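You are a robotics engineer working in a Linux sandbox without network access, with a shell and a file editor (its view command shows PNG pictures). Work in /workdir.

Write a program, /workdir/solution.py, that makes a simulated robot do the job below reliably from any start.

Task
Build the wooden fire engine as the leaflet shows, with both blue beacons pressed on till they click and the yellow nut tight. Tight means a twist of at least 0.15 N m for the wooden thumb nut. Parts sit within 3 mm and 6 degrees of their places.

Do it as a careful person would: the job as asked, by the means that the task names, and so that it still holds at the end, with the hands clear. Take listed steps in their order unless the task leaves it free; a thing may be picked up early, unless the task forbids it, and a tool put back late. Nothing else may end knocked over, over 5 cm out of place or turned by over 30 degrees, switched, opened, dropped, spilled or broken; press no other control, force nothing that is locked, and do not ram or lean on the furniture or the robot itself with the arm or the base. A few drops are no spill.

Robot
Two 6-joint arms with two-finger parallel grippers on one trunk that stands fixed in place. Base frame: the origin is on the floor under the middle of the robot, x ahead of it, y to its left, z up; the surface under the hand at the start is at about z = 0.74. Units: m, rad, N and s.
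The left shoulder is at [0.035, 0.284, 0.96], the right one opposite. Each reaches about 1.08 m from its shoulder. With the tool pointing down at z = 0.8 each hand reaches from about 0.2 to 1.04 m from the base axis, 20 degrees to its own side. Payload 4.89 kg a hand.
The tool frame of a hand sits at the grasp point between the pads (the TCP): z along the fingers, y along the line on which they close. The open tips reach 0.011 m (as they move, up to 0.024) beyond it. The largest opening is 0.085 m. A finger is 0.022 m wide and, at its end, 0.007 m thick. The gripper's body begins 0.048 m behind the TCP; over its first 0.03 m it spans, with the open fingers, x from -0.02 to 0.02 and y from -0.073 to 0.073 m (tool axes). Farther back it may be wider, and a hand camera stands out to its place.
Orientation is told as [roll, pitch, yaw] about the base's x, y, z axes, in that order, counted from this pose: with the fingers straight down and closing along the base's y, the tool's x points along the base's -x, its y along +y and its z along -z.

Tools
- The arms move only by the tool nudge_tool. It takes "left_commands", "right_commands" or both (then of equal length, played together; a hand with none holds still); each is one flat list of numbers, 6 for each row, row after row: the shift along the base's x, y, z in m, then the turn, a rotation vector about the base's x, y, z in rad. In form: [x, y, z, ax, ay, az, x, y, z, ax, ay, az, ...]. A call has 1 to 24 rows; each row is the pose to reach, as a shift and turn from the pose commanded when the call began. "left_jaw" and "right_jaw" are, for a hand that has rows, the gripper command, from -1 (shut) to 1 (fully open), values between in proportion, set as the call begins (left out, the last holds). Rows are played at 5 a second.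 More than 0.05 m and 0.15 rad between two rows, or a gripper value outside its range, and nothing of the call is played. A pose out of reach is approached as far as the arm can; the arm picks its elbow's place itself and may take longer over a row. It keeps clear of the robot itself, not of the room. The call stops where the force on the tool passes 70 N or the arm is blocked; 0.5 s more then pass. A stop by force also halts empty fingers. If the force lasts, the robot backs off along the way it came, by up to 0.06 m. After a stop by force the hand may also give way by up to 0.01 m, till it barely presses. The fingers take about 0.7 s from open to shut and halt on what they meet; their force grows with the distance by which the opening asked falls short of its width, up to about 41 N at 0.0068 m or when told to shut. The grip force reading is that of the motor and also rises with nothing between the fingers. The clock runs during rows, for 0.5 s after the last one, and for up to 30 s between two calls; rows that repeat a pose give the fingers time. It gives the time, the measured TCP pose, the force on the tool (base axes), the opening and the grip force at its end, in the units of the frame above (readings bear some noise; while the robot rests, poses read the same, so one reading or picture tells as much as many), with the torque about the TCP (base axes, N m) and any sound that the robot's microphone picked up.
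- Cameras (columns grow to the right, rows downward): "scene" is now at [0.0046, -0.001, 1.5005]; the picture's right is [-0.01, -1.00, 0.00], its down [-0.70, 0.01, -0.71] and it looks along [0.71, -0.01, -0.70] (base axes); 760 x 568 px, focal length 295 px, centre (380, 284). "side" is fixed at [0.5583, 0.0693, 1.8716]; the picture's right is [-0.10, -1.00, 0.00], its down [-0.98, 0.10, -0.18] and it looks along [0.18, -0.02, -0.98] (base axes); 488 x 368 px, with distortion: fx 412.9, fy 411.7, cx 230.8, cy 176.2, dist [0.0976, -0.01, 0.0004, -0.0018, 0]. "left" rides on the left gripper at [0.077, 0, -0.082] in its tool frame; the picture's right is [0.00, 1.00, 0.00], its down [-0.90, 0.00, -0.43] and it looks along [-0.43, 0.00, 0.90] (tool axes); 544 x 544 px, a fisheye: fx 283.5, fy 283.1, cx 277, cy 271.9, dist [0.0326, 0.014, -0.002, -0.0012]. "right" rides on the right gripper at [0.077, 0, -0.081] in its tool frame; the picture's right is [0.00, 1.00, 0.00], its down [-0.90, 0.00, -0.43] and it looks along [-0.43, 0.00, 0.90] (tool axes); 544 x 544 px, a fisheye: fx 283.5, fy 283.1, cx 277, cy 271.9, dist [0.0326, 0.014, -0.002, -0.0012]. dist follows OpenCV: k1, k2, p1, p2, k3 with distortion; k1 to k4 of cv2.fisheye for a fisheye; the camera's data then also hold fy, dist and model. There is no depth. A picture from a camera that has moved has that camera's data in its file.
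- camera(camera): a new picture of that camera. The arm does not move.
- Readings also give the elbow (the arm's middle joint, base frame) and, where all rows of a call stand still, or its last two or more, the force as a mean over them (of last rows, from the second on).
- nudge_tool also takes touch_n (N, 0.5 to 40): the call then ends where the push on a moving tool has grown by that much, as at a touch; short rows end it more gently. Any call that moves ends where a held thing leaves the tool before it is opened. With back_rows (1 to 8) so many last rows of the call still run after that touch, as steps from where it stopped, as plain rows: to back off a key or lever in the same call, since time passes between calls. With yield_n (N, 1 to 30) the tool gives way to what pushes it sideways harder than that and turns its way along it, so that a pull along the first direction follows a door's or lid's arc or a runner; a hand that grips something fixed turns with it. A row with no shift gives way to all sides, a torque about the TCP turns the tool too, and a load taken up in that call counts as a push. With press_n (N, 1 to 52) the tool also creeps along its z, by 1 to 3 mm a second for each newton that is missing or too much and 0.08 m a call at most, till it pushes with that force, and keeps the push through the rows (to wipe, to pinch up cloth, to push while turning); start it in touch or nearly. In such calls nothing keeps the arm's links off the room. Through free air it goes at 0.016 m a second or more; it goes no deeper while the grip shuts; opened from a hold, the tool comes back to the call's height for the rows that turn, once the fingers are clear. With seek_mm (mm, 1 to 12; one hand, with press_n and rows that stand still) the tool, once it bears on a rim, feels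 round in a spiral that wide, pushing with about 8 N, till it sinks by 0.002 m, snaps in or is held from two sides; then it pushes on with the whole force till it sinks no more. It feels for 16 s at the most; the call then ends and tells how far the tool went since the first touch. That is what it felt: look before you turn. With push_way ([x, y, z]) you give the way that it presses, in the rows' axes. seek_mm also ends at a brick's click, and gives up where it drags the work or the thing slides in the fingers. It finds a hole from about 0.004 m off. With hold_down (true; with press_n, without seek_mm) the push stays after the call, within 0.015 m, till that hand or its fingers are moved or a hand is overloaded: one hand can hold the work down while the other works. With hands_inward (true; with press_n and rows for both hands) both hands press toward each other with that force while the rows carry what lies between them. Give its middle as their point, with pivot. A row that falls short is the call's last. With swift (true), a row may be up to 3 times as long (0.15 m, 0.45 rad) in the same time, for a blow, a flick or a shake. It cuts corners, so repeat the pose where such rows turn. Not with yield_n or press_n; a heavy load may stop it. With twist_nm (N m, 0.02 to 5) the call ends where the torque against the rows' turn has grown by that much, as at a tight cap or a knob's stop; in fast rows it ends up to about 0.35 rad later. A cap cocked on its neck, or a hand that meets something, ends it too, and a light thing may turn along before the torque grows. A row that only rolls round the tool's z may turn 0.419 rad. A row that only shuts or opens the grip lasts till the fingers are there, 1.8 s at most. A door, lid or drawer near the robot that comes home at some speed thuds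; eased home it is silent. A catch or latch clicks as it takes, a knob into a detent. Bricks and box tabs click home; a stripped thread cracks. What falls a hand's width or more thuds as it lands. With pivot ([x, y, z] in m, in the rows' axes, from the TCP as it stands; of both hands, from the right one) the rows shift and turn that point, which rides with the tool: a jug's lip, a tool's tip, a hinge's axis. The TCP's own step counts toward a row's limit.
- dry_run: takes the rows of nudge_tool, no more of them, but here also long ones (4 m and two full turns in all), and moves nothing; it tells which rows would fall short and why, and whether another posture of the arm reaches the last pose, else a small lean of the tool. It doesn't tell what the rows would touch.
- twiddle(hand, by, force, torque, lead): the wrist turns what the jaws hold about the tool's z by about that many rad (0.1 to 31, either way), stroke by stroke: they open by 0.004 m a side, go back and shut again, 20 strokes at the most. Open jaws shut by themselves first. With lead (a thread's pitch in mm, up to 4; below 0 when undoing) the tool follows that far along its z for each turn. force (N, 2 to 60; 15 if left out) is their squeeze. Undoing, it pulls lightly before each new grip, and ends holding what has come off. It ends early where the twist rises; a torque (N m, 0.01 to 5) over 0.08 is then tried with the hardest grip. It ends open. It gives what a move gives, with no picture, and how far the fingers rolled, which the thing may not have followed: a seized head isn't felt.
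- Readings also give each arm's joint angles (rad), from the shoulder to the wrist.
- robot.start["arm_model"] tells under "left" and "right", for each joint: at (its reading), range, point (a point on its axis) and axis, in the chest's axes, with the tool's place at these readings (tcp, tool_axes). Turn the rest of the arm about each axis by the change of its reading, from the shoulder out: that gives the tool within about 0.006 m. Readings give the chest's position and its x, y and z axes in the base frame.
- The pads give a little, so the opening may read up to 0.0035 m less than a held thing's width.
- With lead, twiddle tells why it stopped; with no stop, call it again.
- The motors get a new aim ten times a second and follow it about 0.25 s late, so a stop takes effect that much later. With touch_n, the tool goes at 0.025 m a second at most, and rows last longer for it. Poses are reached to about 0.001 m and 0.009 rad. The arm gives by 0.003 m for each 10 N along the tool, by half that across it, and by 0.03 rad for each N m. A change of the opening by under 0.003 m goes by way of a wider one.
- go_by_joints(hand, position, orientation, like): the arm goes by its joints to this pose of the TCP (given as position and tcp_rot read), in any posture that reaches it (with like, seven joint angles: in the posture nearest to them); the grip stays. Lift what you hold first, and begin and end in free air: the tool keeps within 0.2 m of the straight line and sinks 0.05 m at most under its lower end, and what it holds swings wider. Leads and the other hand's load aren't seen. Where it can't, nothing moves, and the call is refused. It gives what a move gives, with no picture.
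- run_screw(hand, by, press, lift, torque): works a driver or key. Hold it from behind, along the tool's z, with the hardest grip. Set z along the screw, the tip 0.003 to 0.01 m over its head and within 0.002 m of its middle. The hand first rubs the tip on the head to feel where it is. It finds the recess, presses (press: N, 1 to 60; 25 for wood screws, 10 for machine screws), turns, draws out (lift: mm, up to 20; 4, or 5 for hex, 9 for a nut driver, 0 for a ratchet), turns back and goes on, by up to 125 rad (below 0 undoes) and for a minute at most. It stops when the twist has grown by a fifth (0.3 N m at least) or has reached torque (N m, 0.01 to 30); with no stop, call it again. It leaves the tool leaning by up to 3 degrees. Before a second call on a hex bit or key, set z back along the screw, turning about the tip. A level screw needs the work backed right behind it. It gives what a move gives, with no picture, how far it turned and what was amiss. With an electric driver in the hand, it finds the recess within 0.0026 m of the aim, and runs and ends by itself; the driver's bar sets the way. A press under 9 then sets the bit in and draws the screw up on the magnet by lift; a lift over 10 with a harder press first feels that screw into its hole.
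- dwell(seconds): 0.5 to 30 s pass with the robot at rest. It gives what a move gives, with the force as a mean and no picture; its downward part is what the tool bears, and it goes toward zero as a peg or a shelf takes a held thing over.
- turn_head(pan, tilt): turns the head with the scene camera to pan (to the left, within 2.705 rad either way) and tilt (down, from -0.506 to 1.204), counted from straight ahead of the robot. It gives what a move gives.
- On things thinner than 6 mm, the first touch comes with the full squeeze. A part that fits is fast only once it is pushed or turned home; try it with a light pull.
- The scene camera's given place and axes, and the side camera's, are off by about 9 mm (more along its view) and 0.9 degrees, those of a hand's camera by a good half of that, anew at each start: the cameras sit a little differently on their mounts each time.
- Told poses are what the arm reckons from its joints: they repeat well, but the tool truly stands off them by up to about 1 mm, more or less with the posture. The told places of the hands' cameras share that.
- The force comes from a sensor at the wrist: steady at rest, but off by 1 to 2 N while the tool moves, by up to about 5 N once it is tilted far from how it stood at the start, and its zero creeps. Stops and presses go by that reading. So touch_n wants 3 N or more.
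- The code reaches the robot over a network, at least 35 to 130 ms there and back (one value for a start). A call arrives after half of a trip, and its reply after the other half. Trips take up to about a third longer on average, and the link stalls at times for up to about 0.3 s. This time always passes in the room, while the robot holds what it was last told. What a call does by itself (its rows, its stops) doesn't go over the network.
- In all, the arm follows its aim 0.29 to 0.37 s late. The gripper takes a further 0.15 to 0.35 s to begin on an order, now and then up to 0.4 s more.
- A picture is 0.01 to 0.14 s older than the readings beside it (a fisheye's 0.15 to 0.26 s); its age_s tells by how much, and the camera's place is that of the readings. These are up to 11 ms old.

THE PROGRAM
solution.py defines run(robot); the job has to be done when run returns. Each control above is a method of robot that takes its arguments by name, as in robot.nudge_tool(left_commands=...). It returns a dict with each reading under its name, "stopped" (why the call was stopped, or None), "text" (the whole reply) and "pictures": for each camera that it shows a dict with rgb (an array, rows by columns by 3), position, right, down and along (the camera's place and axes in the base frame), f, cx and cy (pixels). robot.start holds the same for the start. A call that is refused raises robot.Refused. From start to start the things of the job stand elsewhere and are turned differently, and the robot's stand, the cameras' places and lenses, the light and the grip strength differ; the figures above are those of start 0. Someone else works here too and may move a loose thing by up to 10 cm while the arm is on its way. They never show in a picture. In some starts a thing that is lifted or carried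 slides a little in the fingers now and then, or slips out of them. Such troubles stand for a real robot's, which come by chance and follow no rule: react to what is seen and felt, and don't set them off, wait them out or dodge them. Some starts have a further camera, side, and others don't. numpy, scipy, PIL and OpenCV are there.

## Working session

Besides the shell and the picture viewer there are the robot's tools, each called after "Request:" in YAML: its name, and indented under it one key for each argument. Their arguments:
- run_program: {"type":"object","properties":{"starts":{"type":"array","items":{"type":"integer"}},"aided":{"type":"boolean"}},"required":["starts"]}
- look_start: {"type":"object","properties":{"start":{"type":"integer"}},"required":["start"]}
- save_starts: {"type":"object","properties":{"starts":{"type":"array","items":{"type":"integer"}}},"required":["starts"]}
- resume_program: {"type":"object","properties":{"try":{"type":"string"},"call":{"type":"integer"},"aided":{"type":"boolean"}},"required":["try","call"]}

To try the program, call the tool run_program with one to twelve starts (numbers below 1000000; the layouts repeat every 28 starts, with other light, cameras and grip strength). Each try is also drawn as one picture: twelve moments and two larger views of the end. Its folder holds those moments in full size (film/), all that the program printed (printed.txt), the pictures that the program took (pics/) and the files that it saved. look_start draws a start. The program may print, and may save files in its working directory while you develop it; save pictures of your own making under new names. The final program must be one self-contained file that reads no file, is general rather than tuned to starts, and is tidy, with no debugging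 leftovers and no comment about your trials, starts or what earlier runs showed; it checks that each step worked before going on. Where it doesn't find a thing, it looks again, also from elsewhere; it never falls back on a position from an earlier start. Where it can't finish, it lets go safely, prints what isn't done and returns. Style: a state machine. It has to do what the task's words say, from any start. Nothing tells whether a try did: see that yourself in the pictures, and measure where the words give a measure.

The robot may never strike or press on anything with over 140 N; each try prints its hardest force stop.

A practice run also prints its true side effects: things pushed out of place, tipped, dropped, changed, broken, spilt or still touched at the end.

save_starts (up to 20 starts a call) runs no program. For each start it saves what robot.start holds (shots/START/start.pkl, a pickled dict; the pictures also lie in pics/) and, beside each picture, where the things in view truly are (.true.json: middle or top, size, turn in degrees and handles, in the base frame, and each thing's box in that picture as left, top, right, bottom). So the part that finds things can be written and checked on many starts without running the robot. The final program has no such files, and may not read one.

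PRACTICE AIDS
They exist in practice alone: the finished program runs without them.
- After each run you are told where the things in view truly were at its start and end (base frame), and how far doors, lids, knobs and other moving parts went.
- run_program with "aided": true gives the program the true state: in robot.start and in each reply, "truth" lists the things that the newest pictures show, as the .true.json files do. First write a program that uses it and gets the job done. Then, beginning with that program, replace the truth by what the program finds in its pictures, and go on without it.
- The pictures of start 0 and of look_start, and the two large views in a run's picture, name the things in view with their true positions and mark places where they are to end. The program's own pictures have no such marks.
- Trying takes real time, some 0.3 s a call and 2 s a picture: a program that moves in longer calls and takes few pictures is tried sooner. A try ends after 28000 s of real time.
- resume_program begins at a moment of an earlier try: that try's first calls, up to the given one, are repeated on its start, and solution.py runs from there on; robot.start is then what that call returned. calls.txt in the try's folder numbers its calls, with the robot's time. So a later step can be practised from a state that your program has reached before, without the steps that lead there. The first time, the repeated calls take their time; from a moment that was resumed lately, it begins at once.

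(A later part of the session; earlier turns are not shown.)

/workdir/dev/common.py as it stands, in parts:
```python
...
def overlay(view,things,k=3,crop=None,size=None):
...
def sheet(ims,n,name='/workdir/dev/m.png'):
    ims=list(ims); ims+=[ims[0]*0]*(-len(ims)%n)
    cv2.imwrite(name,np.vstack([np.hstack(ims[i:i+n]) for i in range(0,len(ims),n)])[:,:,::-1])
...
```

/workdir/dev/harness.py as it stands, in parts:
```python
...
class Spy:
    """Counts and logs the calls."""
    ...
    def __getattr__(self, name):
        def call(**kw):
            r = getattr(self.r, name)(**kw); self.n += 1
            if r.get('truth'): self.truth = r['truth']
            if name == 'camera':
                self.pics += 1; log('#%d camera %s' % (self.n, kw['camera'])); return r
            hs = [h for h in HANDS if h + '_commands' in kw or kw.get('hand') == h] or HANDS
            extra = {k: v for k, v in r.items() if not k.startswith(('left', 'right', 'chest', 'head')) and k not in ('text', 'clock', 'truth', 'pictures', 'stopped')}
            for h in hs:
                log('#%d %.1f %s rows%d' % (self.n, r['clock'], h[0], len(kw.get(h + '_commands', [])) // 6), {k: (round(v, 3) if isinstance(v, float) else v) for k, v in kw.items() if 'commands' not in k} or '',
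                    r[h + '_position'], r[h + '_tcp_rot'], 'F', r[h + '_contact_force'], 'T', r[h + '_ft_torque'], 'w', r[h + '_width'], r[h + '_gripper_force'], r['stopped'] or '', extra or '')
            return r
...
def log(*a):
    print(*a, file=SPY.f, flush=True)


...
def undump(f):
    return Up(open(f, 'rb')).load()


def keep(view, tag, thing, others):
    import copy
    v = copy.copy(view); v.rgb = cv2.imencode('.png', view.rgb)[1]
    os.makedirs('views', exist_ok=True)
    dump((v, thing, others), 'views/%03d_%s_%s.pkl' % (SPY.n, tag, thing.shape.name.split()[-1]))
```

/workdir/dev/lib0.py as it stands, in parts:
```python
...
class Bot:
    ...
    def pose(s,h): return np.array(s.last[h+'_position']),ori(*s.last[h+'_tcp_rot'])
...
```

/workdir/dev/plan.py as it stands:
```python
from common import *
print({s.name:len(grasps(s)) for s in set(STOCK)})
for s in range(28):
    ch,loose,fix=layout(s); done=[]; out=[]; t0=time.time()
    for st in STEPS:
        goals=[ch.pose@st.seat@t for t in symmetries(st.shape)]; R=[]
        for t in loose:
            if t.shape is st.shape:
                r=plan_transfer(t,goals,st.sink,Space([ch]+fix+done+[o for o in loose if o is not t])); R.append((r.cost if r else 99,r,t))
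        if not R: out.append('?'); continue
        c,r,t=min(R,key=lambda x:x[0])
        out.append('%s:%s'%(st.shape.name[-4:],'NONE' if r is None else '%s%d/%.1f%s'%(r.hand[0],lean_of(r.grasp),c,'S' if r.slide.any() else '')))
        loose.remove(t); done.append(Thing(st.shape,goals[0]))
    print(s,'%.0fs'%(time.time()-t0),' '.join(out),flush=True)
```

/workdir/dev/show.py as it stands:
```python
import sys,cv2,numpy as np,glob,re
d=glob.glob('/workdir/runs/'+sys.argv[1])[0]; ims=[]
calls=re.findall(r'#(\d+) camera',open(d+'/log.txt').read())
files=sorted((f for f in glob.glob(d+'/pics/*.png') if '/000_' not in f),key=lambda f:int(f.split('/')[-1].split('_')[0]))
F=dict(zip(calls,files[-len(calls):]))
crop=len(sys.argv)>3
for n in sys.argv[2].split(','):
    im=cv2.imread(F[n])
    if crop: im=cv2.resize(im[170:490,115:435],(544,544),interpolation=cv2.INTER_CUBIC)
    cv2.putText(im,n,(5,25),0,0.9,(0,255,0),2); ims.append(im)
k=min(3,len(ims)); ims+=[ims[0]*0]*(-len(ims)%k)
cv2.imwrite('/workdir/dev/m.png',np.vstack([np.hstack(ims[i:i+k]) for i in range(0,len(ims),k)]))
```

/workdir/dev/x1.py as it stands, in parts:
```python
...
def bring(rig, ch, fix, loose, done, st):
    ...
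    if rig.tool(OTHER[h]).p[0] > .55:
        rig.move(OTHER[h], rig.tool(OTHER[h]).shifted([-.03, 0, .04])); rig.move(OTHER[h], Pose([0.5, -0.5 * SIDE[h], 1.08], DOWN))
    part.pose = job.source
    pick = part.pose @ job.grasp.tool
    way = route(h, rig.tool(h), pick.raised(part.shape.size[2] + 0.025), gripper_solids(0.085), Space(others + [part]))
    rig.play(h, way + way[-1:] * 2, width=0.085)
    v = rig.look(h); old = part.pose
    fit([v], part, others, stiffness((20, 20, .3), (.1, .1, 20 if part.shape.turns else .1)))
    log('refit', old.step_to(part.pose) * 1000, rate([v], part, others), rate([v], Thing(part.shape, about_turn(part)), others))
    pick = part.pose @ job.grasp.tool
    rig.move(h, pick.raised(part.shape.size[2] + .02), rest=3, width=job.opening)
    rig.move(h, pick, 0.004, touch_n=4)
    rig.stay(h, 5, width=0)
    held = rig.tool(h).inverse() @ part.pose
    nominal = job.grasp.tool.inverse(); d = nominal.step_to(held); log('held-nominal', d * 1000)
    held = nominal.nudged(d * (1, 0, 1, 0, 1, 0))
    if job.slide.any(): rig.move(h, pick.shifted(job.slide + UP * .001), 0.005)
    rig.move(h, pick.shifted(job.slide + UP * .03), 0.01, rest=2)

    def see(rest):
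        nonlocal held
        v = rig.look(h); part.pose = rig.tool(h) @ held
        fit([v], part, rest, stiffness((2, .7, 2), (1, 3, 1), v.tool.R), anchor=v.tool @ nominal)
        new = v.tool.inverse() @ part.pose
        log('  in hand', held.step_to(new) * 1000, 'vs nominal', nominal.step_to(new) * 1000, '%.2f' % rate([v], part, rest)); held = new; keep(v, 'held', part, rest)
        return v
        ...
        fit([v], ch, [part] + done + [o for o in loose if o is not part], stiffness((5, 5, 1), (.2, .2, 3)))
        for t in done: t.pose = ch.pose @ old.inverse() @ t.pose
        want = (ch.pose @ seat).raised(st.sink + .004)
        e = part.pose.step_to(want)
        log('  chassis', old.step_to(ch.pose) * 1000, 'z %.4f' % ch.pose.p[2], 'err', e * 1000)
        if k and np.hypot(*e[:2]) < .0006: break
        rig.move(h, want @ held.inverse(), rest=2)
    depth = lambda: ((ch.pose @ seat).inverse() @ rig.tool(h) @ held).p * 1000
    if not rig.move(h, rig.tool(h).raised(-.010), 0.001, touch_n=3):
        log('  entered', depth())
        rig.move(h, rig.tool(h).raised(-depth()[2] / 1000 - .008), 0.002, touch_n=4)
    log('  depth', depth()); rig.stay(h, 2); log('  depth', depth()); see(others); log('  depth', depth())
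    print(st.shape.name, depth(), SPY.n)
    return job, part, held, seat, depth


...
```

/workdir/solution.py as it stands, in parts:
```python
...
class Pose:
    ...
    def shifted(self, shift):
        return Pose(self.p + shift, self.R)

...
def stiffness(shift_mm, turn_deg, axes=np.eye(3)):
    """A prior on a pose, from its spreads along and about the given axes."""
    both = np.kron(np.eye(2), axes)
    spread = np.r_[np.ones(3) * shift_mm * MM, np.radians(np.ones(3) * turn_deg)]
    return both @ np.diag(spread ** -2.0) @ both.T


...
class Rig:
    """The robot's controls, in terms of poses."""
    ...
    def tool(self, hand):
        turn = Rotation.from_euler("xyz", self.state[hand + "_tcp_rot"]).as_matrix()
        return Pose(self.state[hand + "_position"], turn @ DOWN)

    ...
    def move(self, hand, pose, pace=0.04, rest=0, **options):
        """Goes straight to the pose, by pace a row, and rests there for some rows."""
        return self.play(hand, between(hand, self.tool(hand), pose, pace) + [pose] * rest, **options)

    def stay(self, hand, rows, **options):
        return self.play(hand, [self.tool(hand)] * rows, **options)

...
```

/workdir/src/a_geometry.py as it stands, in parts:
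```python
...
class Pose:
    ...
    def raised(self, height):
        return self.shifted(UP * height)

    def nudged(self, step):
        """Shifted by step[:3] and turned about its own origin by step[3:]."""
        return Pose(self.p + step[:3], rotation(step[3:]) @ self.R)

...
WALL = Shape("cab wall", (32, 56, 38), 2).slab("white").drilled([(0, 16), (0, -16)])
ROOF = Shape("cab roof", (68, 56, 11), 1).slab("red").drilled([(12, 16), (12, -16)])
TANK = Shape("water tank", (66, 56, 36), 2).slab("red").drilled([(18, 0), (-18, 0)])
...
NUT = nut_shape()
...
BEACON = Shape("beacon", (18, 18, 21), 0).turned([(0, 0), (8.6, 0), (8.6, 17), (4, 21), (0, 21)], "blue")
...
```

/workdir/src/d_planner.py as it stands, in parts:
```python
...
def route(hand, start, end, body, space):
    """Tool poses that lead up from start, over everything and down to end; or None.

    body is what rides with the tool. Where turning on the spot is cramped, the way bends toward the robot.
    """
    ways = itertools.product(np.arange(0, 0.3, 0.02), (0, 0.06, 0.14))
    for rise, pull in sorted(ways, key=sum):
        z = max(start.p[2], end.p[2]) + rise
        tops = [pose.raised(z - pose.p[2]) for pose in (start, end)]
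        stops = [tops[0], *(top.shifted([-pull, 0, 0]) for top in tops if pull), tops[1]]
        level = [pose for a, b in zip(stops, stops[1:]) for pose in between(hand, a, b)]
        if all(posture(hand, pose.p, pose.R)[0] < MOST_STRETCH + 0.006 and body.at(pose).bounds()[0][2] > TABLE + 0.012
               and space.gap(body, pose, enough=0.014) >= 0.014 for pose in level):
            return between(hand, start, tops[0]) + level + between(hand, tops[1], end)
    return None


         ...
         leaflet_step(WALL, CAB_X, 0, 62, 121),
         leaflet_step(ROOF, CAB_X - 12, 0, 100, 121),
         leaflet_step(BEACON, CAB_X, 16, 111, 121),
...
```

```bash
cd /workdir && sed -i "s/r\['stopped'\] or '', extra or '')/(r['stopped'] or '')[:75], extra or '')/; s/('left', 'right', 'chest', 'head')) and/('left', 'right', 'chest', 'head', 'stopped')) and/" dev/harness.py; cut -c1-200 runs/008_start26/log.txt; cat >> dev/common.py <<'E'
exec(open('/workdir/dev/harness.py').read())
def kept(pat):
    for f in sorted(glob.glob('/workdir/runs/'+pat+'*.pkl')):
        v,t,o=undump(f); v.rgb=cv2.imdecode(v.rgb,1); yield f[14:],v,t,o
E
cat > dev/ov.py <<'E'
from common import *
ims=[]
for pat in sys.argv[2:]:
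    for f,v,t,o in kept(pat):
        im=overlay(v,[t]+o,4,(t.middle,float(sys.argv[1])),700); cv2.putText(im,f,(5,25),0,0.7,(255,255,0),2); ims.append(im)
sheet(ims[:6],2 if len(ims)<5 else 3)
E
OMP_NUM_THREADS=1 python dev/ov.py 0.07 008*/views/
```

```text
===== cab roof left 0.22124155082346153 lean 10.0
#104 223.0 l rows18 {'left_jaw': 1.0} [0.9788, 0.3434, 0.8003] [-0.005, 0.169, 2.846] F [-0.1, 0.4, -0.2] T [-0.05, -0.03, 0.0] w 0.085 0.1  
#105 camera left
refit [-0.41 -0.69  0.23 -0.19 -0.58  0.74] 0.8395454146228735 0.7505283363242806
#106 224.7 l rows4 {'left_jaw': 0.694} [0.9789, 0.3425, 0.7953] [0.004, 0.171, 2.849] F [-0.4, 0.5, 0.3] T [-0.06, -0.04, 0.0] w 0.0725 0.1  
#107 227.1 l rows8 {'touch_n': 4} [0.9787, 0.3422, 0.7638] [0.002, 0.179, 2.856] F [-0.4, 0.5, 0.4] T [-0.06, -0.04, 0.01] w 0.0725 0.1  
#108 229.2 l rows5 {'left_jaw': -1.0} [0.9787, 0.3422, 0.7639] [0.002, 0.179, 2.856] F [-0.5, 0.4, 0.6] T [-0.01, -0.06, -0.01] w 0.0562 23.4  
held-nominal [-0.43 -0.21 -0.03  0.24 -4.17  6.27]
#109 231.0 l rows5  [0.9785, 0.3424, 0.794] [0.002, 0.18, 2.847] F [-0.6, 0.3, -0.2] T [-0.02, -0.08, 0.0] w 0.0562 23.6  
#110 camera left
  in hand [ 0.38 -0.22 -0.53  2.2  14.39  3.76] vs nominal [-0.06 -0.22 -0.56  2.2  10.22  3.76] 0.84
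#111 235.4 l rows17  [0.8654, 0.1325, 0.8887] [0.002, 0.161, 1.574] F [0.0, 0.5, -0.4] T [-0.08, -0.01, -0.01] w 0.0562 23.8  
#112 camera left
  in hand [-0.75 -0.4  -0.34  0.51  7.31  4.  ] vs nominal [-0.81 -0.61 -0.9   2.71 17.53  7.75] 0.80
  chassis [ 0.11  0.05 -0.29 -1.26 -1.13  0.35] z 0.7399 err [-0.49 -0.9  -1.11  0.34  3.48  6.59]
#113 236.9 l rows3  [0.8655, 0.1314, 0.8874] [0.002, 0.161, 1.583] F [-0.1, 0.2, -0.3] T [-0.04, -0.02, 0.01] w 0.0562 24.0  
#114 camera left
  in hand [-0.13 -0.05 -0.41 -1.16  3.07 -0.24] vs nominal [-0.94 -0.66 -1.31  1.57 20.6   7.5 ] 0.78
  chassis [ 0.08  0.15  0.05 -0.45 -0.23 -0.2 ] z 0.7400 err [-0.56  0.2  -0.19  2.95  2.1  -2.68]
#115 239.4 l rows11 {'touch_n': 3} [0.8653, 0.1314, 0.8836] [0.003, 0.161, 1.583] F [-0.8, 0.2, 0.2] T [-0.04, -0.05, 0.01] w 0.0562 24.3 stopped in row 9 (left hand): the force on the tool changed by
  depth [ 0.29  0.31 21.39]
#116 240.5 l rows2  [0.8654, 0.1313, 0.8837] [0.002, 0.161, 1.583] F [-0.9, 0.3, 0.1] T [-0.05, -0.05, 0.03] w 0.0562 23.6  
  depth [ 0.39  0.44 21.49]
#117 camera left
  in hand [ -0.52  -0.01   0.68  -0.95 -12.62  -4.44] vs nominal [-1.46 -0.67 -0.63  0.61  7.98  3.06] 0.80
  depth [-0.01  0.44 20.74]
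```

View /workdir/dev/m.png

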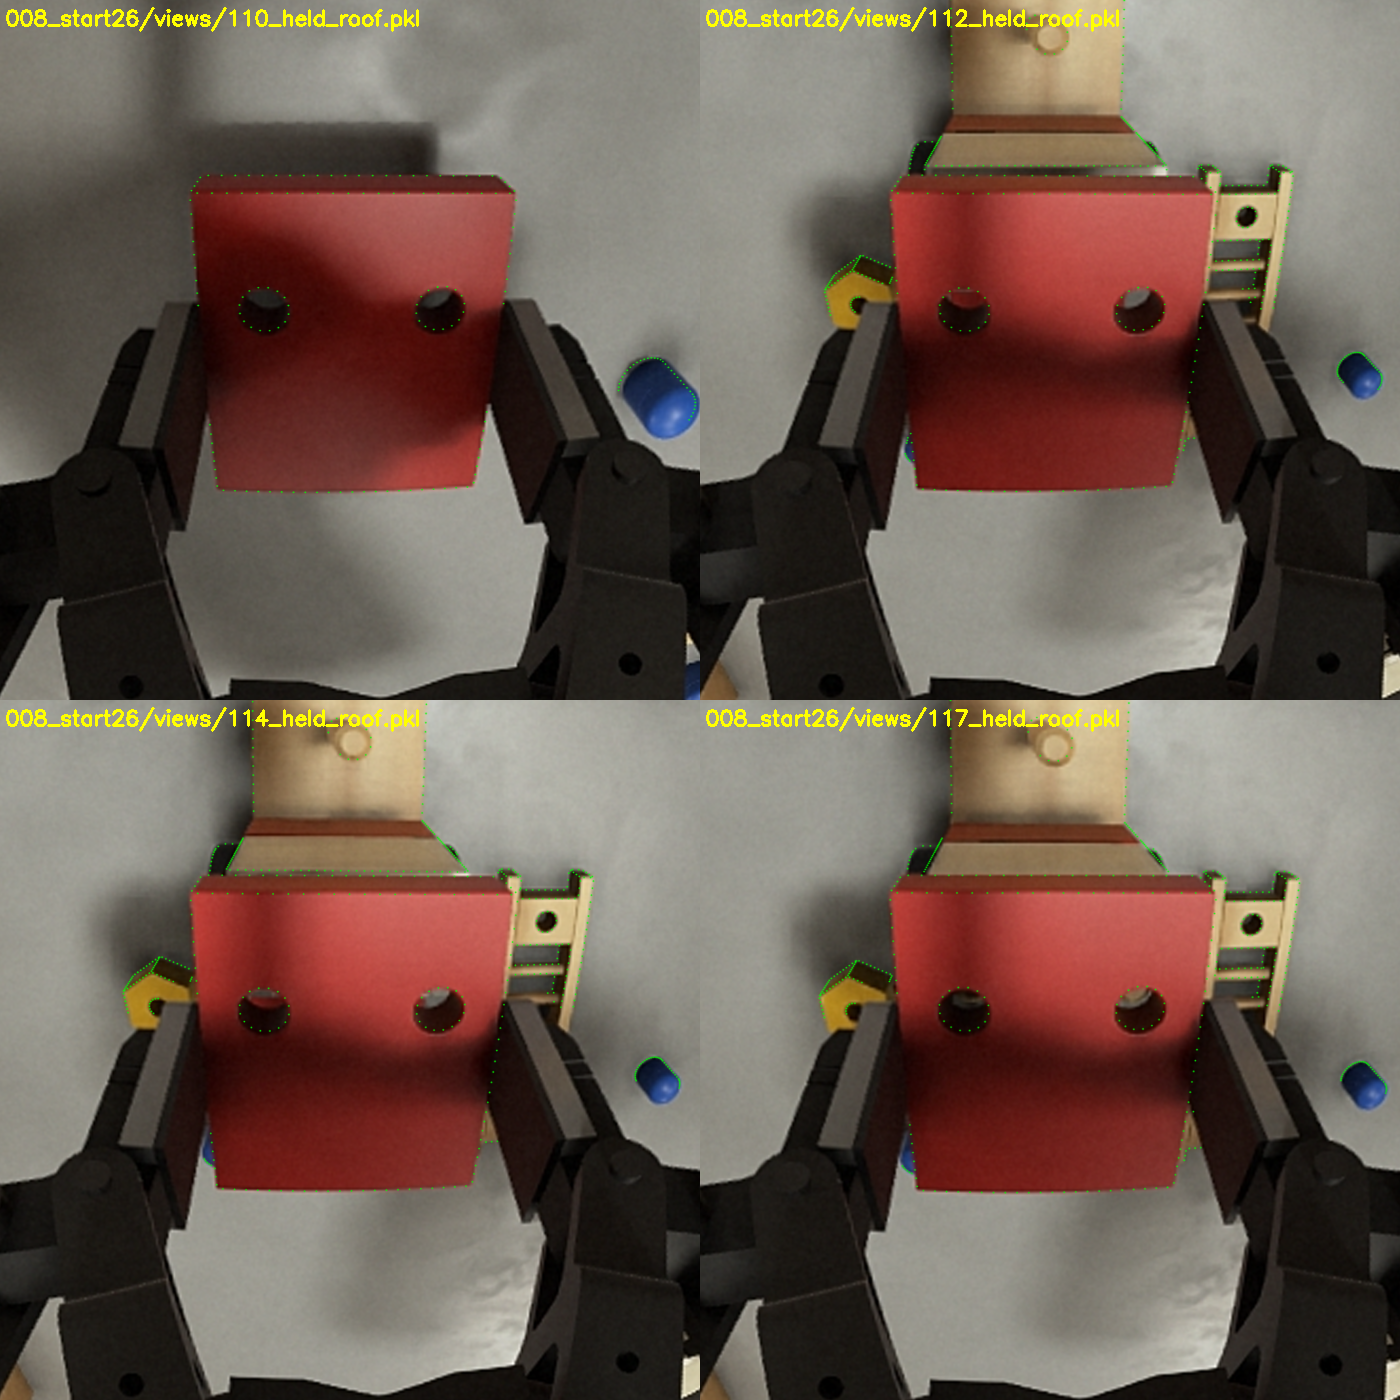

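```bash
cd /workdir && export OMP_NUM_THREADS=1 && sed -i 's/drilled(\[(12, 16), (12, -16)\])/drilled([(11, 16), (11, -16)])/' src/a_geometry.py && sed -i 's/ROOF, CAB_X - 12/ROOF, CAB_X - 11/' src/d_planner.py && python - <<'E'
s=open('dev/x1.py').read()
s=s.replace("stiffness((2, .7, 2), (1, 3, 1), v.tool.R), anchor=v.tool @ nominal","stiffness((.1, .06, .03), (.03, .1, .03), v.tool.R), anchor=v.tool @ nominal")
s=s.replace("held = nominal.nudged(d * (1, 0, 1, 0, 1, 0))","held = nominal = nominal.nudged(d * (1, 0, 1, 0, 1, 0))")
s=s.replace("    if not rig.move(h, rig.tool(h).raised(-.010), 0.001, touch_n=3):","    if not rig.move(h, rig.tool(h).raised(-.010), 0.001, touch_n=3) or (st.shape not in (NUT, BEACON) and not rig.move(h, rig.tool(h).raised(-.005), 0.001, touch_n=6)):")
s=s.replace("    log('refit'","    keep(v, 'hover', part, others); log('refit'")
open('dev/x1.py','w').write(s)
E
cat src/[a-e]_*.py dev/harness.py dev/x1.py > solution.py && python -c "import solution"
```

```text
(no output)
```

Request:
resume_program:
  try: "007_start26"
  call: 103
  aided: true

```text
start 26: the program crashed; ended at 346 s after 74 calls; force stops 0; side effects: none; picture: runs/009_start26/film.png
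truly, at the start (base frame, m): fire engine chassis middle [0.865, 0.03, 0.808], turned -90.0 degrees; cab block middle [0.672, 0.134, 0.753], turned -165.0 degrees; cab wall middle [0.928, 0.456, 0.759], turned -74.0 degrees; cab roof middle [0.98, 0.341, 0.745], turned -17.0 degrees; firefighter figure middle [0.759, 0.447, 0.77], turned -151.0 degrees; firefighter figure middle [0.952, 0.043, 0.77], turned 158.0 degrees; water tank block middle [0.996, -0.268, 0.758], turned -123.0 degrees; locker block middle [0.768, -0.417, 0.758], turned 30.0 degrees; deck board middle [0.726, -0.076, 0.745], turned -13.0 degrees; ladder rest middle [0.707, 0.355, 0.747], turned 61.0 degrees; turntable ring middle [0.706, -0.22, 0.747], turned 167.0 degrees; toy ladder middle [0.778, 0.198, 0.746], turned 90.0 degrees; hose reel middle [0.729, 0.029, 0.753], turned -171.0 degrees; blue beacon middle [0.915, 0.263, 0.75], turned -26.0 degrees; blue beacon middle [0.699, 0.234, 0.75], turned 153.0 degrees; wooden thumb nut middle [0.936, 0.184, 0.748], turned -54.0 degrees
truly, at the end (base frame, m): fire engine chassis middle [0.865, 0.03, 0.808], turned -90.0 degrees; cab block middle [0.866, 0.137, 0.789], turned -90.0 degrees; cab wall middle [0.866, 0.118, 0.821], turned -90.0 degrees; cab roof middle [0.866, 0.129, 0.845], turned -90.0 degrees; firefighter figure middle [0.866, 0.153, 0.806], turned -166.0 degrees; firefighter figure middle [0.952, 0.043, 0.77], turned 158.0 degrees; water tank block middle [0.996, -0.268, 0.758], turned -123.0 degrees; locker block middle [0.768, -0.417, 0.758], turned 30.0 degrees; deck board middle [0.726, -0.076, 0.745], turned -13.0 degrees; ladder rest middle [0.707, 0.355, 0.747], turned 61.0 degrees; turntable ring middle [0.706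, -0.22, 0.747], turned 167.0 degrees; toy ladder middle [0.778, 0.198, 0.746], turned 90.0 degrees; hose reel middle [0.729, 0.029, 0.753], turned -171.0 degrees; blue beacon middle [0.882, 0.118, 0.861], turned -30.0 degrees; blue beacon middle [0.85, 0.117, 0.862], turned 142.0 degrees; wooden thumb nut middle [0.936, 0.184, 0.748], turned -54.0 degrees
cab roof [ 0.47 -0.24  0.77] 119
beacon [ 0.1   0.38 -1.94] 140
beacon [-0.14 -0.54 -1.02] 166
Traceback (most recent call last):
  File "solution.py", line 1296, in run
    job, part, held, seat, depth = bring(rig, ch, fix, loose, done, st); h = job.hand
                                   ~~~~~^^^^^^^^^^^^^^^^^^^^^^^^^^^^^^^
  File "solution.py", line 1248, in bring
    rig.play(h, way + way[-1:] * 2, width=0.085)
                      ~~~^^^^^
TypeError: 'NoneType' object is not subscriptable
```

```bash
cd /workdir && sed -n '17,200p' runs/009_start26/log.txt | grep -v '^right_\|^left_\|^chest\|^head\|camera' | cut -c1-250
```

```text
  in hand [-0.04 -0.04 -0.   -0.03  0.09  0.04] vs nominal [-0.54 -0.11 -0.03 -0.05  0.8   0.01] 0.53
  chassis [-0.06 -0.04  0.23 -0.75  0.09 -0.71] z 0.7401 err [-0.27 -0.4  -0.52 -5.79  6.11 -0.14]
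#115 239.6 l rows11 {'touch_n': 3} [0.8654, 0.1313, 0.8835] [-0.004, 0.174, 1.572] F [-0.7, 0.4, -0.1] T [-0.07, -0.08, 0.01] w 0.0562 23.7 stopped in row 10 (left hand): the force on the tool changed by as much as  
#116 241.6 l rows6 {'touch_n': 6} [0.8652, 0.1313, 0.8783] [-0.004, 0.174, 1.572] F [-0.4, 0.2, -0.3] T [-0.03, -0.05, 0.02] w 0.0562 23.8  
  entered [-0.13  0.03 14.72]
#117 244.3 l rows12 {'touch_n': 4} [0.865, 0.1312, 0.8642] [-0.004, 0.174, 1.572] F [-0.4, 0.3, 1.0] T [-0.03, -0.02, 0.01] w 0.0562 23.4 stopped in row 11 (left hand): the force on the tool changed by as much as  
  depth [-0.1  -0.15  0.62]
#118 245.5 l rows2  [0.865, 0.1311, 0.8643] [-0.004, 0.174, 1.572] F [-0.3, 0.8, 0.3] T [-0.09, -0.05, 0.02] w 0.0562 24.2  
  depth [-0.   -0.15  0.72]
  in hand [ 0.47  0.08  0.03  0.04 -1.02  0.02] vs nominal [-0.07 -0.03 -0.   -0.01 -0.23  0.03] 0.22
  depth [ 0.47 -0.24  0.77]
#120 247.6 l rows4 {'left_jaw': 0.506} [0.865, 0.1311, 0.8643] [-0.004, 0.174, 1.572] F [-0.5, 0.2, 0.0] T [-0.03, -0.08, 0.03] w 0.0644 0.1  
#121 249.6 l rows6  [0.8657, 0.1312, 0.9158] [-0.004, 0.174, 1.572] F [-0.4, 0.3, -0.1] T [-0.04, -0.04, 0.01] w 0.0644 0.0  
  seen [  0.64   0.69   0.65 -13.17   4.88   2.25] 0.84
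[('fire engine chassis', [0.865, 0.03, 0.808], -90.0, [0.756, 0.861]), ('cab roof', [0.865, 0.129, 0.845], -90.0, [0.84, 0.851])]
===== beacon left 0.3876612055854327 lean 10.0
#123 256.2 l rows24 {'left_jaw': 1.0} [0.9019, 0.2289, 0.915] [0.084, 0.037, -1.145] F [0.3, -0.1, 0.3] T [0.04, 0.04, 0.03] w 0.085 0.1  
#124 259.5 l rows13 {'left_jaw': 1.0} [0.9148, 0.2614, 0.814] [0.0, 0.173, -2.094] F [0.8, 0.7, 0.5] T [-0.09, 0.13, 0.01] w 0.085 0.1  
refit [ 0.43 -0.55  0.04 -0.02 -0.08  0.  ] 0.7661245952258465 0.7683349663113419
#126 261.2 l rows4 {'left_jaw': -0.2} [0.9148, 0.2613, 0.8097] [0.007, 0.178, -2.093] F [0.7, 0.4, 0.5] T [-0.05, 0.12, 0.04] w 0.0335 0.1  
#127 264.2 l rows11 {'touch_n': 4} [0.915, 0.2613, 0.7675] [0.0, 0.173, -2.094] F [0.9, 0.2, 0.9] T [-0.02, 0.13, 0.06] w 0.0335 0.0  
#128 266.4 l rows5 {'left_jaw': -1.0} [0.9149, 0.2612, 0.7676] [0.0, 0.173, -2.094] F [0.7, 0.2, 0.5] T [-0.02, 0.09, 0.04] w 0.0179 23.7  
held-nominal [ 0.69 -0.11 -0.46 -0.27  1.51  0.39]
#129 268.3 l rows6  [0.9147, 0.2621, 0.7981] [0.0, 0.173, -2.094] F [0.6, 0.1, -0.2] T [-0.01, 0.08, 0.01] w 0.0179 23.5  
  in hand [-0.03 -0.01 -0.   -0.    0.06 -0.  ] vs nominal [-0.03 -0.01 -0.   -0.    0.06 -0.  ] 0.20
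#131 271.3 l rows10  [0.8798, 0.1167, 0.8933] [0.0, 0.169, -2.358] F [0.4, 0.4, 0.4] T [-0.03, 0.07, 0.0] w 0.0179 23.8  
  in hand [-0.04  0.   -0.   -0.    0.09 -0.  ] vs nominal [-0.07 -0.01 -0.01 -0.01  0.15 -0.  ] 0.32
  chassis [ 0.14  1.6   0.6   0.17 -0.48 -6.12] z 0.7407 err [ 0.27  1.67 -0.31 -1.76 -1.97 -2.38]
#133 272.8 l rows3  [0.8796, 0.1189, 0.8933] [0.0, 0.169, -2.356] F [0.1, 0.1, 0.3] T [-0.01, 0.01, 0.02] w 0.0179 23.3  
  in hand [ 0.02  0.    0.    0.   -0.04  0.  ] vs nominal [-0.05 -0.   -0.   -0.    0.11 -0.  ] 0.30
  chassis [ 0.07 -0.15  0.59  0.69 -0.2   0.05] z 0.7413 err [ 0.5  -0.77  0.35 -1.04 -2.2  -4.33]
#135 274.4 l rows3  [0.8796, 0.1181, 0.8932] [0.0, 0.169, -2.365] F [0.4, 0.1, 0.4] T [0.0, 0.08, 0.03] w 0.0179 23.7  
  in hand [ 0.01  0.    0.    0.   -0.    0.  ] vs nominal [-0.04  0.   -0.   -0.    0.11 -0.  ] 0.30
  chassis [0.04 0.18 0.07 0.36 0.23 0.39] z 0.7414 err [ 0.51  0.19  0.54 -0.69 -1.96  5.06]
#137 277.5 l rows11 {'touch_n': 3} [0.8801, 0.118, 0.8835] [0.0, 0.169, -2.365] F [0.3, 0.4, 0.5] T [-0.06, 0.08, 0.01] w 0.0179 23.7  
  entered [-0.21  0.22  3.76]
#138 279.2 l rows6 {'touch_n': 4} [0.8796, 0.1181, 0.8779] [0.0, 0.169, -2.365] F [0.2, 0.1, 1.0] T [-0.03, 0.04, 0.01] w 0.0179 23.9 stopped in row 6 (left hand): the force on the tool changed by as much as w {'heard': 'snap'}
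  depth [ 0.23  0.49 -1.84]
#139 280.4 l rows2  [0.8797, 0.1181, 0.8778] [0.002, 0.169, -2.367] F [-0.1, 0.6, 0.1] T [-0.07, 0.0, -0.01] w 0.0179 23.3  
  depth [ 0.1   0.42 -1.94]
  in hand [ 0.03 -0.01  0.   -0.   -0.07 -0.  ] vs nominal [-0.01 -0.01 -0.   -0.01  0.04 -0.  ] 0.10
  depth [ 0.1   0.38 -1.94]
#141 282.5 l rows6 {'press_n': 6, 'push_way': [0, 0, -1]} [0.8797, 0.1178, 0.8777] [0.002, 0.171, -2.365] F [-1.0, 0.7, 5.3] T [-0.04, 0.04, 0.0] w 0.0179 23.9  
  depth [-0.11  0.54 -2.03]
#142 284.4 l rows6 {'press_n': 10, 'push_way': [0, 0, -1]} [0.8798, 0.1178, 0.8775] [0.002, 0.173, -2.365] F [-1.5, 0.5, 9.8] T [-0.01, 0.09, 0.0] w 0.0179 24.1  
  depth [-0.18  0.41 -2.23]
#143 286.4 l rows6 {'press_n': 15, 'push_way': [0, 0, -1]} [0.8798, 0.1181, 0.8755] [0.002, 0.173, -2.367] F [-2.3, 0.5, 14.7] T [0.02, 0.17, -0.02] w 0.0175 23.4  
  depth [ 0.03  0.19 -4.23]
#144 288.4 l rows6 {'press_n': 20, 'push_way': [0, 0, -1]} [0.8799, 0.1179, 0.8754] [0.002, 0.173, -2.365] F [-3.1, 0.3, 19.8] T [0.01, 0.18, 0.0] w 0.0175 23.8  
  depth [-0.17  0.26 -4.33]
#145 290.3 l rows6 {'press_n': 26, 'push_way': [0, 0, -1]} [0.8803, 0.1172, 0.8756] [0.004, 0.173, -2.365] F [-4.0, 0.2, 26.4] T [0.05, 0.35, 0.03] w 0.0175 24.0  
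  depth [-1.01  0.47 -4.13]
#146 292.3 l rows6 {'press_n': 32, 'push_way': [0, 0, -1]} [0.8804, 0.117, 0.8755] [0.005, 0.173, -2.365] F [-4.8, 0.7, 31.3] T [-0.02, 0.4, 0.02] w 0.0175 23.8  
  depth [-1.25  0.54 -4.23]
#147 295.2 l rows4 {'left_jaw': -0.388} [0.8806, 0.1168, 0.8758] [0.004, 0.171, -2.365] F [0.2, 1.0, 0.3] T [-0.14, 0.02, 0.0] w 0.0257 0.1  {'heard': 'pop'}
#148 297.0 l rows5  [0.8799, 0.1182, 0.8962] [0.004, 0.171, -2.365] F [-0.1, 0.9, 0.5] T [-0.11, -0.02, -0.01] w 0.0261 0.0  
  seen [  1.11  -1.19   2.14 -38.52  30.51  -0.33] 0.80
[('fire engine chassis', [0.865, 0.03, 0.808], -90.0, [0.756, 0.861]), ('blue beacon', [0.881, 0.117, 0.861], -35.0, [0.851, 0.872])]
===== beacon left 0.43754895220791423 lean 10.0
#150 301.3 l rows12 {'left_jaw': 1.0} [0.6969, 0.2333, 0.8145] [0.0, 0.176, -2.616] F [0.3, 0.5, 0.5] T [-0.06, 0.07, 0.01] w 0.085 0.1  
refit [ 0.12 -0.09  0.04 -0.04 -0.07  0.  ] 0.7616752143637702 0.7589421728117162
#152 303.6 l rows4 {'left_jaw': -0.2} [0.6969, 0.2333, 0.8089] [0.0, 0.176, -2.616] F [0.2, 0.2, 0.5] T [-0.01, 0.04, 0.02] w 0.0339 0.0  
#153 306.6 l rows11 {'touch_n': 4} [0.6964, 0.2333, 0.7683] [0.0, 0.174, -2.616] F [0.4, 0.0, 0.7] T [0.0, 0.07, 0.03] w 0.0339 0.0  
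#154 308.7 l rows5 {'left_jaw': -1.0} [0.6964, 0.2333, 0.7681] [0.0, 0.175, -2.625] F [0.4, 0.3, 0.5] T [-0.02, 0.09, 0.05] w 0.0175 23.8  
held-nominal [ 0.95  0.24 -0.05  1.01 -0.4  -6.88]
#155 310.7 l rows6  [0.6973, 0.2334, 0.7978] [0.0, 0.174, -2.616] F [0.2, 0.2, 0.3] T [-0.02, 0.03, -0.02] w 0.0175 24.0  
  in hand [-0.09 -0.   -0.01 -0.01  0.24 -0.  ] vs nominal [-0.09 -0.   -0.01 -0.01  0.24 -0.  ] 0.37
#157 313.8 l rows11  [0.8476, 0.1183, 0.8954] [0.005, 0.171, -2.614] F [-0.1, 0.1, 0.5] T [-0.01, 0.0, 0.03] w 0.0175 23.7  
  in hand [ 0.05 -0.02  0.   -0.   -0.16 -0.  ] vs nominal [-0.04 -0.02 -0.   -0.01  0.08 -0.  ] 0.16
  chassis [ 0.02 -0.86 -0.72  4.9   0.83  4.58] z 0.7406 err [-0.62 -0.9  -1.52  7.65  0.78 -2.31]
#159 315.3 l rows3  [0.8465, 0.1171, 0.8933] [-0.003, 0.175, -2.625] F [0.3, 0.1, 0.8] T [-0.01, 0.09, 0.01] w 0.0175 23.9  
  in hand [-0.05  0.02 -0.    0.    0.15  0.  ] vs nominal [-0.09  0.   -0.01 -0.01  0.23 -0.  ] 0.35
  chassis [0.29 0.05 0.   1.2  0.25 0.19] z 0.7406 err [ 0.81  0.04  0.69 -0.05  0.67  7.5 ]
#161 316.9 l rows3  [0.8472, 0.1171, 0.8942] [-0.004, 0.174, -2.616] F [0.2, 0.4, 0.4] T [-0.05, 0.03, 0.01] w 0.0175 24.0  
  in hand [ 0.02  0.01  0.    0.   -0.03  0.  ] vs nominal [-0.07  0.01 -0.01 -0.    0.21 -0.  ] 0.43
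  chassis [-0.07  0.06 -0.11  0.53 -0.24 -0.28] z 0.7405 err [ 0.07  0.01 -0.28  0.14 -0.95 -1.95]
#163 320.1 l rows11 {'touch_n': 3} [0.8472, 0.1174, 0.8842] [-0.004, 0.174, -2.616] F [0.3, 0.7, 0.6] T [-0.08, 0.07, 0.01] w 0.0175 24.1  
  entered [ 0.3  -0.09  4.28]
#164 321.8 l rows7 {'touch_n': 4} [0.8474, 0.1172, 0.8788] [-0.005, 0.174, -2.616] F [-1.2, 0.3, -0.4] T [0.01, 0.03, 0.03] w 0.0175 23.6 stopped in row 6 (left hand): the force on the tool changed by as much as w {'heard': 'snap'}
  depth [ 0.04 -0.16 -1.12]
#165 323.0 l rows2  [0.8478, 0.1172, 0.8789] [-0.005, 0.174, -2.616] F [-0.2, 0.4, -1.7] T [0.02, 0.04, 0.04] w 0.0175 23.8  
  depth [-0.16 -0.5  -1.02]
  in hand [ 0.04 -0.02  0.   -0.01 -0.07 -0.  ] vs nominal [-0.03 -0.01 -0.   -0.01  0.14 -0.  ] 0.19
  depth [-0.14 -0.54 -1.02]
#167 325.1 l rows6 {'press_n': 6, 'push_way': [0, 0, -1]} [0.8475, 0.1173, 0.8787] [-0.001, 0.178, -2.616] F [-1.3, -0.1, 4.5] T [0.01, 0.06, 0.05] w 0.0175 23.7  
  depth [-0.02 -0.44 -1.21]
#168 327.1 l rows6 {'press_n': 10, 'push_way': [0, 0, -1]} [0.8476, 0.1167, 0.8784] [-0.001, 0.178, -2.615] F [-2.1, 0.2, 9.5] T [0.02, 0.09, 0.04] w 0.0175 23.8  
  depth [-0.59 -0.23 -1.5 ]
#169 329.0 l rows6 {'press_n': 15, 'push_way': [0, 0, -1]} [0.8482, 0.1172, 0.8755] [0.0, 0.176, -2.615] F [-2.6, 0.1, 14.7] T [-0.03, 0.08, 0.04] w 0.0175 23.6  
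  depth [-0.49 -0.94 -4.41]
#170 331.0 l rows6 {'press_n': 20, 'push_way': [0, 0, -1]} [0.8481, 0.1168, 0.8753] [0.003, 0.176, -2.615] F [-3.8, 0.3, 20.0] T [-0.13, 0.12, 0.0] w 0.0175 24.0  
  depth [-0.88 -0.66 -4.61]
#171 332.9 l rows6 {'press_n': 26, 'push_way': [0, 0, -1]} [0.848, 0.1164, 0.8753] [0.005, 0.176, -2.615] F [-5.6, 0.6, 25.1] T [-0.18, 0.11, -0.02] w 0.0175 23.8  
  depth [-1.23 -0.37 -4.61]
#172 334.9 l rows6 {'press_n': 32, 'push_way': [0, 0, -1]} [0.848, 0.1156, 0.8753] [0.007, 0.178, -2.614] F [-6.9, 0.5, 32.1] T [-0.19, 0.16, -0.02] w 0.0175 23.9  
  depth [-1.97 -0.02 -4.6 ]
#173 337.7 l rows4 {'left_jaw': -0.388} [0.8484, 0.1156, 0.8755] [0.007, 0.178, -2.614] F [0.0, 0.2, 0.5] T [-0.03, 0.02, 0.03] w 0.0265 0.0  
#174 339.4 l rows5  [0.8474, 0.1172, 0.8961] [-0.005, 0.175, -2.616] F [0.2, 0.1, 0.4] T [-0.01, 0.03, 0.01] w 0.0265 0.0  
  seen [  1.24   0.32   1.92 -12.56  10.54  -0.02] 0.77
[('fire engine chassis', [0.865, 0.03, 0.808], -90.0, [0.756, 0.861]), ('blue beacon', [0.85, 0.117, 0.862], 142.0, [0.852, 0.873])]
===== water tank right 0.5103216499967771 lean 25.0
#176 340.8 l rows2  [0.8177, 0.1171, 0.9359] [-0.003, 0.175, -2.616] F [0.6, 0.6, 0.3] T [-0.06, 0.11, 0.0] w 0.0265 0.2  
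#177 346.0 l rows22  [0.4994, 0.5001, 1.0806] [-0.003, -0.005, 0.0] F [0.1, 0.3, 0.5] T [-0.01, 0.02, 0.0] w 0.0265 0.1  
```

```bash
cd /workdir && export OMP_NUM_THREADS=1 && python - <<'E'
p='src/d_planner.py'; s=open(p).read()
s=s.replace('''        z = max(start.p[2], end.p[2]) + rise
        tops = [pose.raised(z - pose.p[2]) for pose in (start, end)]''','''        z = min(start.p[2], end.p[2]) + rise
        tops = [pose.raised(max(z - pose.p[2], 0)) for pose in (start, end)]''')
open(p,'w').write(s)
E
cat > dev/x2.py <<'E'


def run(robot):
    rig = Rig(Spy(robot, 137)); h = 'left'
    def pull(n):
        for k in range(n): rig.move(h, rig.tool(h).raised(.001), rest=3)
    for n in (2, 3, 4, 5, 6, 7, 8, 9, 10, 12):
        rig.stay(h, 6, press_n=n, push_way=[0, 0, -1])
        if rig.state.get('heard'): break
    rig.stay(h, 3); low = rig.tool(h)
    pull(4)
    rig.move(h, low, .001, rest=3)
    rig.stay(h, 4, width=.026); rig.stay(h, 5, width=0)
    pull(10)
    rig.move(h, rig.tool(h).raised(.02), .002, rest=3)
E
cat src/[a-e]_*.py dev/harness.py dev/x2.py > solution.py
```

```text
(no output)
```

Request:
resume_program:
  try: "009_start26"
  call: 137

```text
start 26: the program ran to its end; ended at 316 s after 21 calls; force stops 0; side effects: fe light0 is still touched; picture: runs/010_start26/film.png
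truly, at the start (base frame, m): fire engine chassis middle [0.865, 0.03, 0.808], turned -90.0 degrees; cab block middle [0.672, 0.134, 0.753], turned -165.0 degrees; cab wall middle [0.928, 0.456, 0.759], turned -74.0 degrees; cab roof middle [0.98, 0.341, 0.745], turned -17.0 degrees; firefighter figure middle [0.759, 0.447, 0.77], turned -151.0 degrees; firefighter figure middle [0.952, 0.043, 0.77], turned 158.0 degrees; water tank block middle [0.996, -0.268, 0.758], turned -123.0 degrees; locker block middle [0.768, -0.417, 0.758], turned 30.0 degrees; deck board middle [0.726, -0.076, 0.745], turned -13.0 degrees; ladder rest middle [0.707, 0.355, 0.747], turned 61.0 degrees; turntable ring middle [0.706, -0.22, 0.747], turned 167.0 degrees; toy ladder middle [0.778, 0.198, 0.746], turned 90.0 degrees; hose reel middle [0.729, 0.029, 0.753], turned -171.0 degrees; blue beacon middle [0.915, 0.263, 0.75], turned -26.0 degrees; blue beacon middle [0.699, 0.234, 0.75], turned 153.0 degrees; wooden thumb nut middle [0.936, 0.184, 0.748], turned -54.0 degrees
truly, at the end (base frame, m): fire engine chassis middle [0.865, 0.042, 0.825], turned -94.0 degrees; cab block middle [0.874, 0.15, 0.821], turned -94.0 degrees; cab wall middle [0.87, 0.127, 0.85], turned -94.0 degrees; cab roof middle [0.869, 0.134, 0.875], turned -94.0 degrees; firefighter figure middle [0.873, 0.163, 0.84], turned -171.0 degrees; firefighter figure middle [0.952, 0.043, 0.77], turned 158.0 degrees; water tank block middle [0.996, -0.268, 0.758], turned -123.0 degrees; locker block middle [0.768, -0.417, 0.758], turned 30.0 degrees; deck board middle [0.726, -0.076, 0.745], turned -13.0 degrees; ladder rest middle [0.707, 0.355, 0.747], turned 61.0 degrees; turntable ring middle [0.706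, -0.22, 0.747], turned 167.0 degrees; toy ladder middle [0.778, 0.198, 0.746], turned 90.0 degrees; hose reel middle [0.729, 0.029, 0.753], turned -171.0 degrees; blue beacon middle [0.882, 0.119, 0.891], turned -24.0 degrees; blue beacon middle [0.699, 0.234, 0.75], turned 153.0 degrees; wooden thumb nut middle [0.936, 0.184, 0.748], turned -54.0 degrees
```

```bash
cd /workdir && head -3 runs/009_start26/calls.txt; cut -c1-220 $(ls -d runs/*/ | tail -1)log.txt
```

```text
1 2.8 s nudge_tool
2 5.1 s nudge_tool
3 5.2 s camera
#138 279.4 l rows6 {'press_n': 2, 'push_way': [0, 0, -1]} [0.8798, 0.1181, 0.8802] [0.0, 0.169, -2.365] F [0.6, 0.3, 0.5] T [-0.04, 0.11, 0.03] w 0.0179 23.9  
#139 281.4 l rows6 {'press_n': 3, 'push_way': [0, 0, -1]} [0.8797, 0.118, 0.8782] [0.0, 0.169, -2.367] F [0.1, 0.7, 1.8] T [-0.07, 0.05, 0.01] w 0.0179 23.8  {'heard': 'snap'}
#140 282.8 l rows3  [0.8797, 0.118, 0.878] [0.002, 0.169, -2.367] F [-0.4, 0.3, 1.4] T [-0.04, 0.0, 0.0] w 0.0179 23.5  
#141 284.4 l rows4  [0.8797, 0.118, 0.8781] [0.0, 0.169, -2.367] F [0.1, 0.6, -2.5] T [-0.06, 0.01, 0.01] w 0.0179 23.5  
#142 285.9 l rows4  [0.8797, 0.1182, 0.8787] [0.0, 0.169, -2.367] F [0.6, 0.0, -2.9] T [0.02, 0.07, 0.0] w 0.0179 24.3  
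#143 287.5 l rows4  [0.88, 0.1181, 0.8796] [0.0, 0.169, -2.367] F [0.1, 0.4, -3.3] T [0.02, 0.01, -0.01] w 0.0175 23.5  
#144 289.0 l rows4  [0.8801, 0.1183, 0.8804] [0.0, 0.169, -2.367] F [0.6, 0.5, -2.8] T [-0.06, 0.08, -0.01] w 0.0175 23.7  
#145 291.0 l rows6  [0.8804, 0.1183, 0.8785] [0.0, 0.168, -2.367] F [0.3, 0.1, -2.4] T [-0.02, 0.1, 0.01] w 0.0175 23.7  
#146 292.9 l rows4 {'left_jaw': -0.388} [0.8801, 0.1181, 0.8794] [0.005, 0.174, -2.365] F [0.5, 0.3, 0.5] T [-0.03, 0.1, 0.01] w 0.0261 0.1  
#147 295.3 l rows5 {'left_jaw': -1.0} [0.88, 0.1181, 0.8795] [0.005, 0.173, -2.365] F [0.1, 0.6, 0.3] T [-0.09, 0.07, -0.01] w 0.0175 23.8  
#148 297.8 l rows4  [0.8803, 0.1186, 0.8801] [0.004, 0.174, -2.367] F [0.1, 0.0, -1.3] T [0.04, 0.04, -0.01] w 0.0175 23.8  
#149 299.3 l rows4  [0.8803, 0.1186, 0.8811] [0.005, 0.174, -2.367] F [0.1, 0.5, -1.3] T [-0.03, 0.03, -0.03] w 0.0175 23.9  
#150 300.9 l rows4  [0.8793, 0.1186, 0.8821] [0.004, 0.174, -2.367] F [0.4, 0.1, -3.2] T [0.04, 0.09, -0.03] w 0.0175 23.7  
#151 302.5 l rows4  [0.8793, 0.1187, 0.8829] [0.004, 0.174, -2.367] F [0.2, 0.1, -3.0] T [0.05, 0.06, 0.0] w 0.0175 23.9  
#152 304.1 l rows4  [0.8796, 0.1183, 0.8844] [0.004, 0.174, -2.367] F [0.1, -0.1, -3.2] T [0.08, 0.04, -0.01] w 0.0175 24.0  
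#153 305.6 l rows4  [0.8797, 0.1184, 0.8852] [0.004, 0.174, -2.367] F [0.4, 0.5, -3.2] T [-0.03, 0.09, -0.01] w 0.0175 23.3  
#154 307.2 l rows4  [0.8796, 0.1185, 0.8862] [0.004, 0.174, -2.367] F [0.0, 0.6, -3.4] T [-0.03, 0.06, -0.01] w 0.0179 23.4  
#155 308.8 l rows4  [0.8799, 0.1186, 0.8874] [0.004, 0.174, -2.367] F [-0.1, 0.6, -3.0] T [-0.03, 0.07, -0.01] w 0.0179 23.6  
#156 310.3 l rows4  [0.8799, 0.1187, 0.8881] [0.004, 0.174, -2.367] F [0.2, 0.3, -3.2] T [0.0, 0.07, -0.03] w 0.0179 23.4  
#157 311.9 l rows4  [0.8802, 0.1177, 0.8888] [0.004, 0.173, -2.367] F [0.0, 0.7, -3.3] T [-0.06, 0.03, 0.0] w 0.0179 23.5  
#158 316.3 l rows14  [0.8794, 0.1186, 0.9096] [0.005, 0.173, -2.365] F [0.4, 0.4, -2.8] T [-0.06, 0.1, 0.04] w 0.0175 23.6  
```

```bash
cd /workdir && cat > dev/x2.py <<'E'


def run(robot):
    rig = Rig(Spy(robot, 147)); h = 'left'
    def pull(n):
        for k in range(n): rig.move(h, rig.tool(h).raised(.001), rest=3)
    rig.stay(h, 5, width=0); low = rig.tool(h)
    pull(5)
    rig.stay(h, 8, press_n=5, push_way=[0, 0, -1])
    rig.stay(h, 3)
    pull(3)
    rig.stay(h, 8, press_n=8, push_way=[0, 0, -1])
    for k in range(6): rig.move(h, rig.tool(h).shifted([.001, 0, 0]), rest=3)
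E
cat src/[a-e]_*.py dev/harness.py dev/x2.py > solution.py
```

```text
(no output)
```

Request:
resume_program:
  try: "009_start26"
  call: 147

```text
start 26: the program ran to its end; ended at 326 s after 18 calls; force stops 0; side effects: fe roof is still touched; fe light0 is still touched; picture: runs/011_start26/film.png
truly, at the start (base frame, m): fire engine chassis middle [0.865, 0.03, 0.808], turned -90.0 degrees; cab block middle [0.672, 0.134, 0.753], turned -165.0 degrees; cab wall middle [0.928, 0.456, 0.759], turned -74.0 degrees; cab roof middle [0.98, 0.341, 0.745], turned -17.0 degrees; firefighter figure middle [0.759, 0.447, 0.77], turned -151.0 degrees; firefighter figure middle [0.952, 0.043, 0.77], turned 158.0 degrees; water tank block middle [0.996, -0.268, 0.758], turned -123.0 degrees; locker block middle [0.768, -0.417, 0.758], turned 30.0 degrees; deck board middle [0.726, -0.076, 0.745], turned -13.0 degrees; ladder rest middle [0.707, 0.355, 0.747], turned 61.0 degrees; turntable ring middle [0.706, -0.22, 0.747], turned 167.0 degrees; toy ladder middle [0.778, 0.198, 0.746], turned 90.0 degrees; hose reel middle [0.729, 0.029, 0.753], turned -171.0 degrees; blue beacon middle [0.915, 0.263, 0.75], turned -26.0 degrees; blue beacon middle [0.699, 0.234, 0.75], turned 153.0 degrees; wooden thumb nut middle [0.936, 0.184, 0.748], turned -54.0 degrees
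truly, at the end (base frame, m): fire engine chassis middle [0.867, 0.029, 0.809], turned -90.0 degrees; cab block middle [0.867, 0.137, 0.79], turned -90.0 degrees; cab wall middle [0.867, 0.117, 0.822], turned -90.0 degrees; cab roof middle [0.868, 0.128, 0.846], turned -90.0 degrees; firefighter figure middle [0.866, 0.152, 0.807], turned -166.0 degrees; firefighter figure middle [0.952, 0.043, 0.77], turned 158.0 degrees; water tank block middle [0.996, -0.268, 0.758], turned -123.0 degrees; locker block middle [0.768, -0.417, 0.758], turned 30.0 degrees; deck board middle [0.726, -0.076, 0.745], turned -13.0 degrees; ladder rest middle [0.707, 0.355, 0.747], turned 61.0 degrees; turntable ring middle [0.706, -0.22, 0.747], turned 167.0 degrees; toy ladder middle [0.778, 0.198, 0.746], turned 90.0 degrees; hose reel middle [0.729, 0.029, 0.753], turned -171.0 degrees; blue beacon middle [0.885, 0.117, 0.863], turned -26.0 degrees; blue beacon middle [0.699, 0.234, 0.75], turned 153.0 degrees; wooden thumb nut middle [0.936, 0.184, 0.748], turned -54.0 degrees
```

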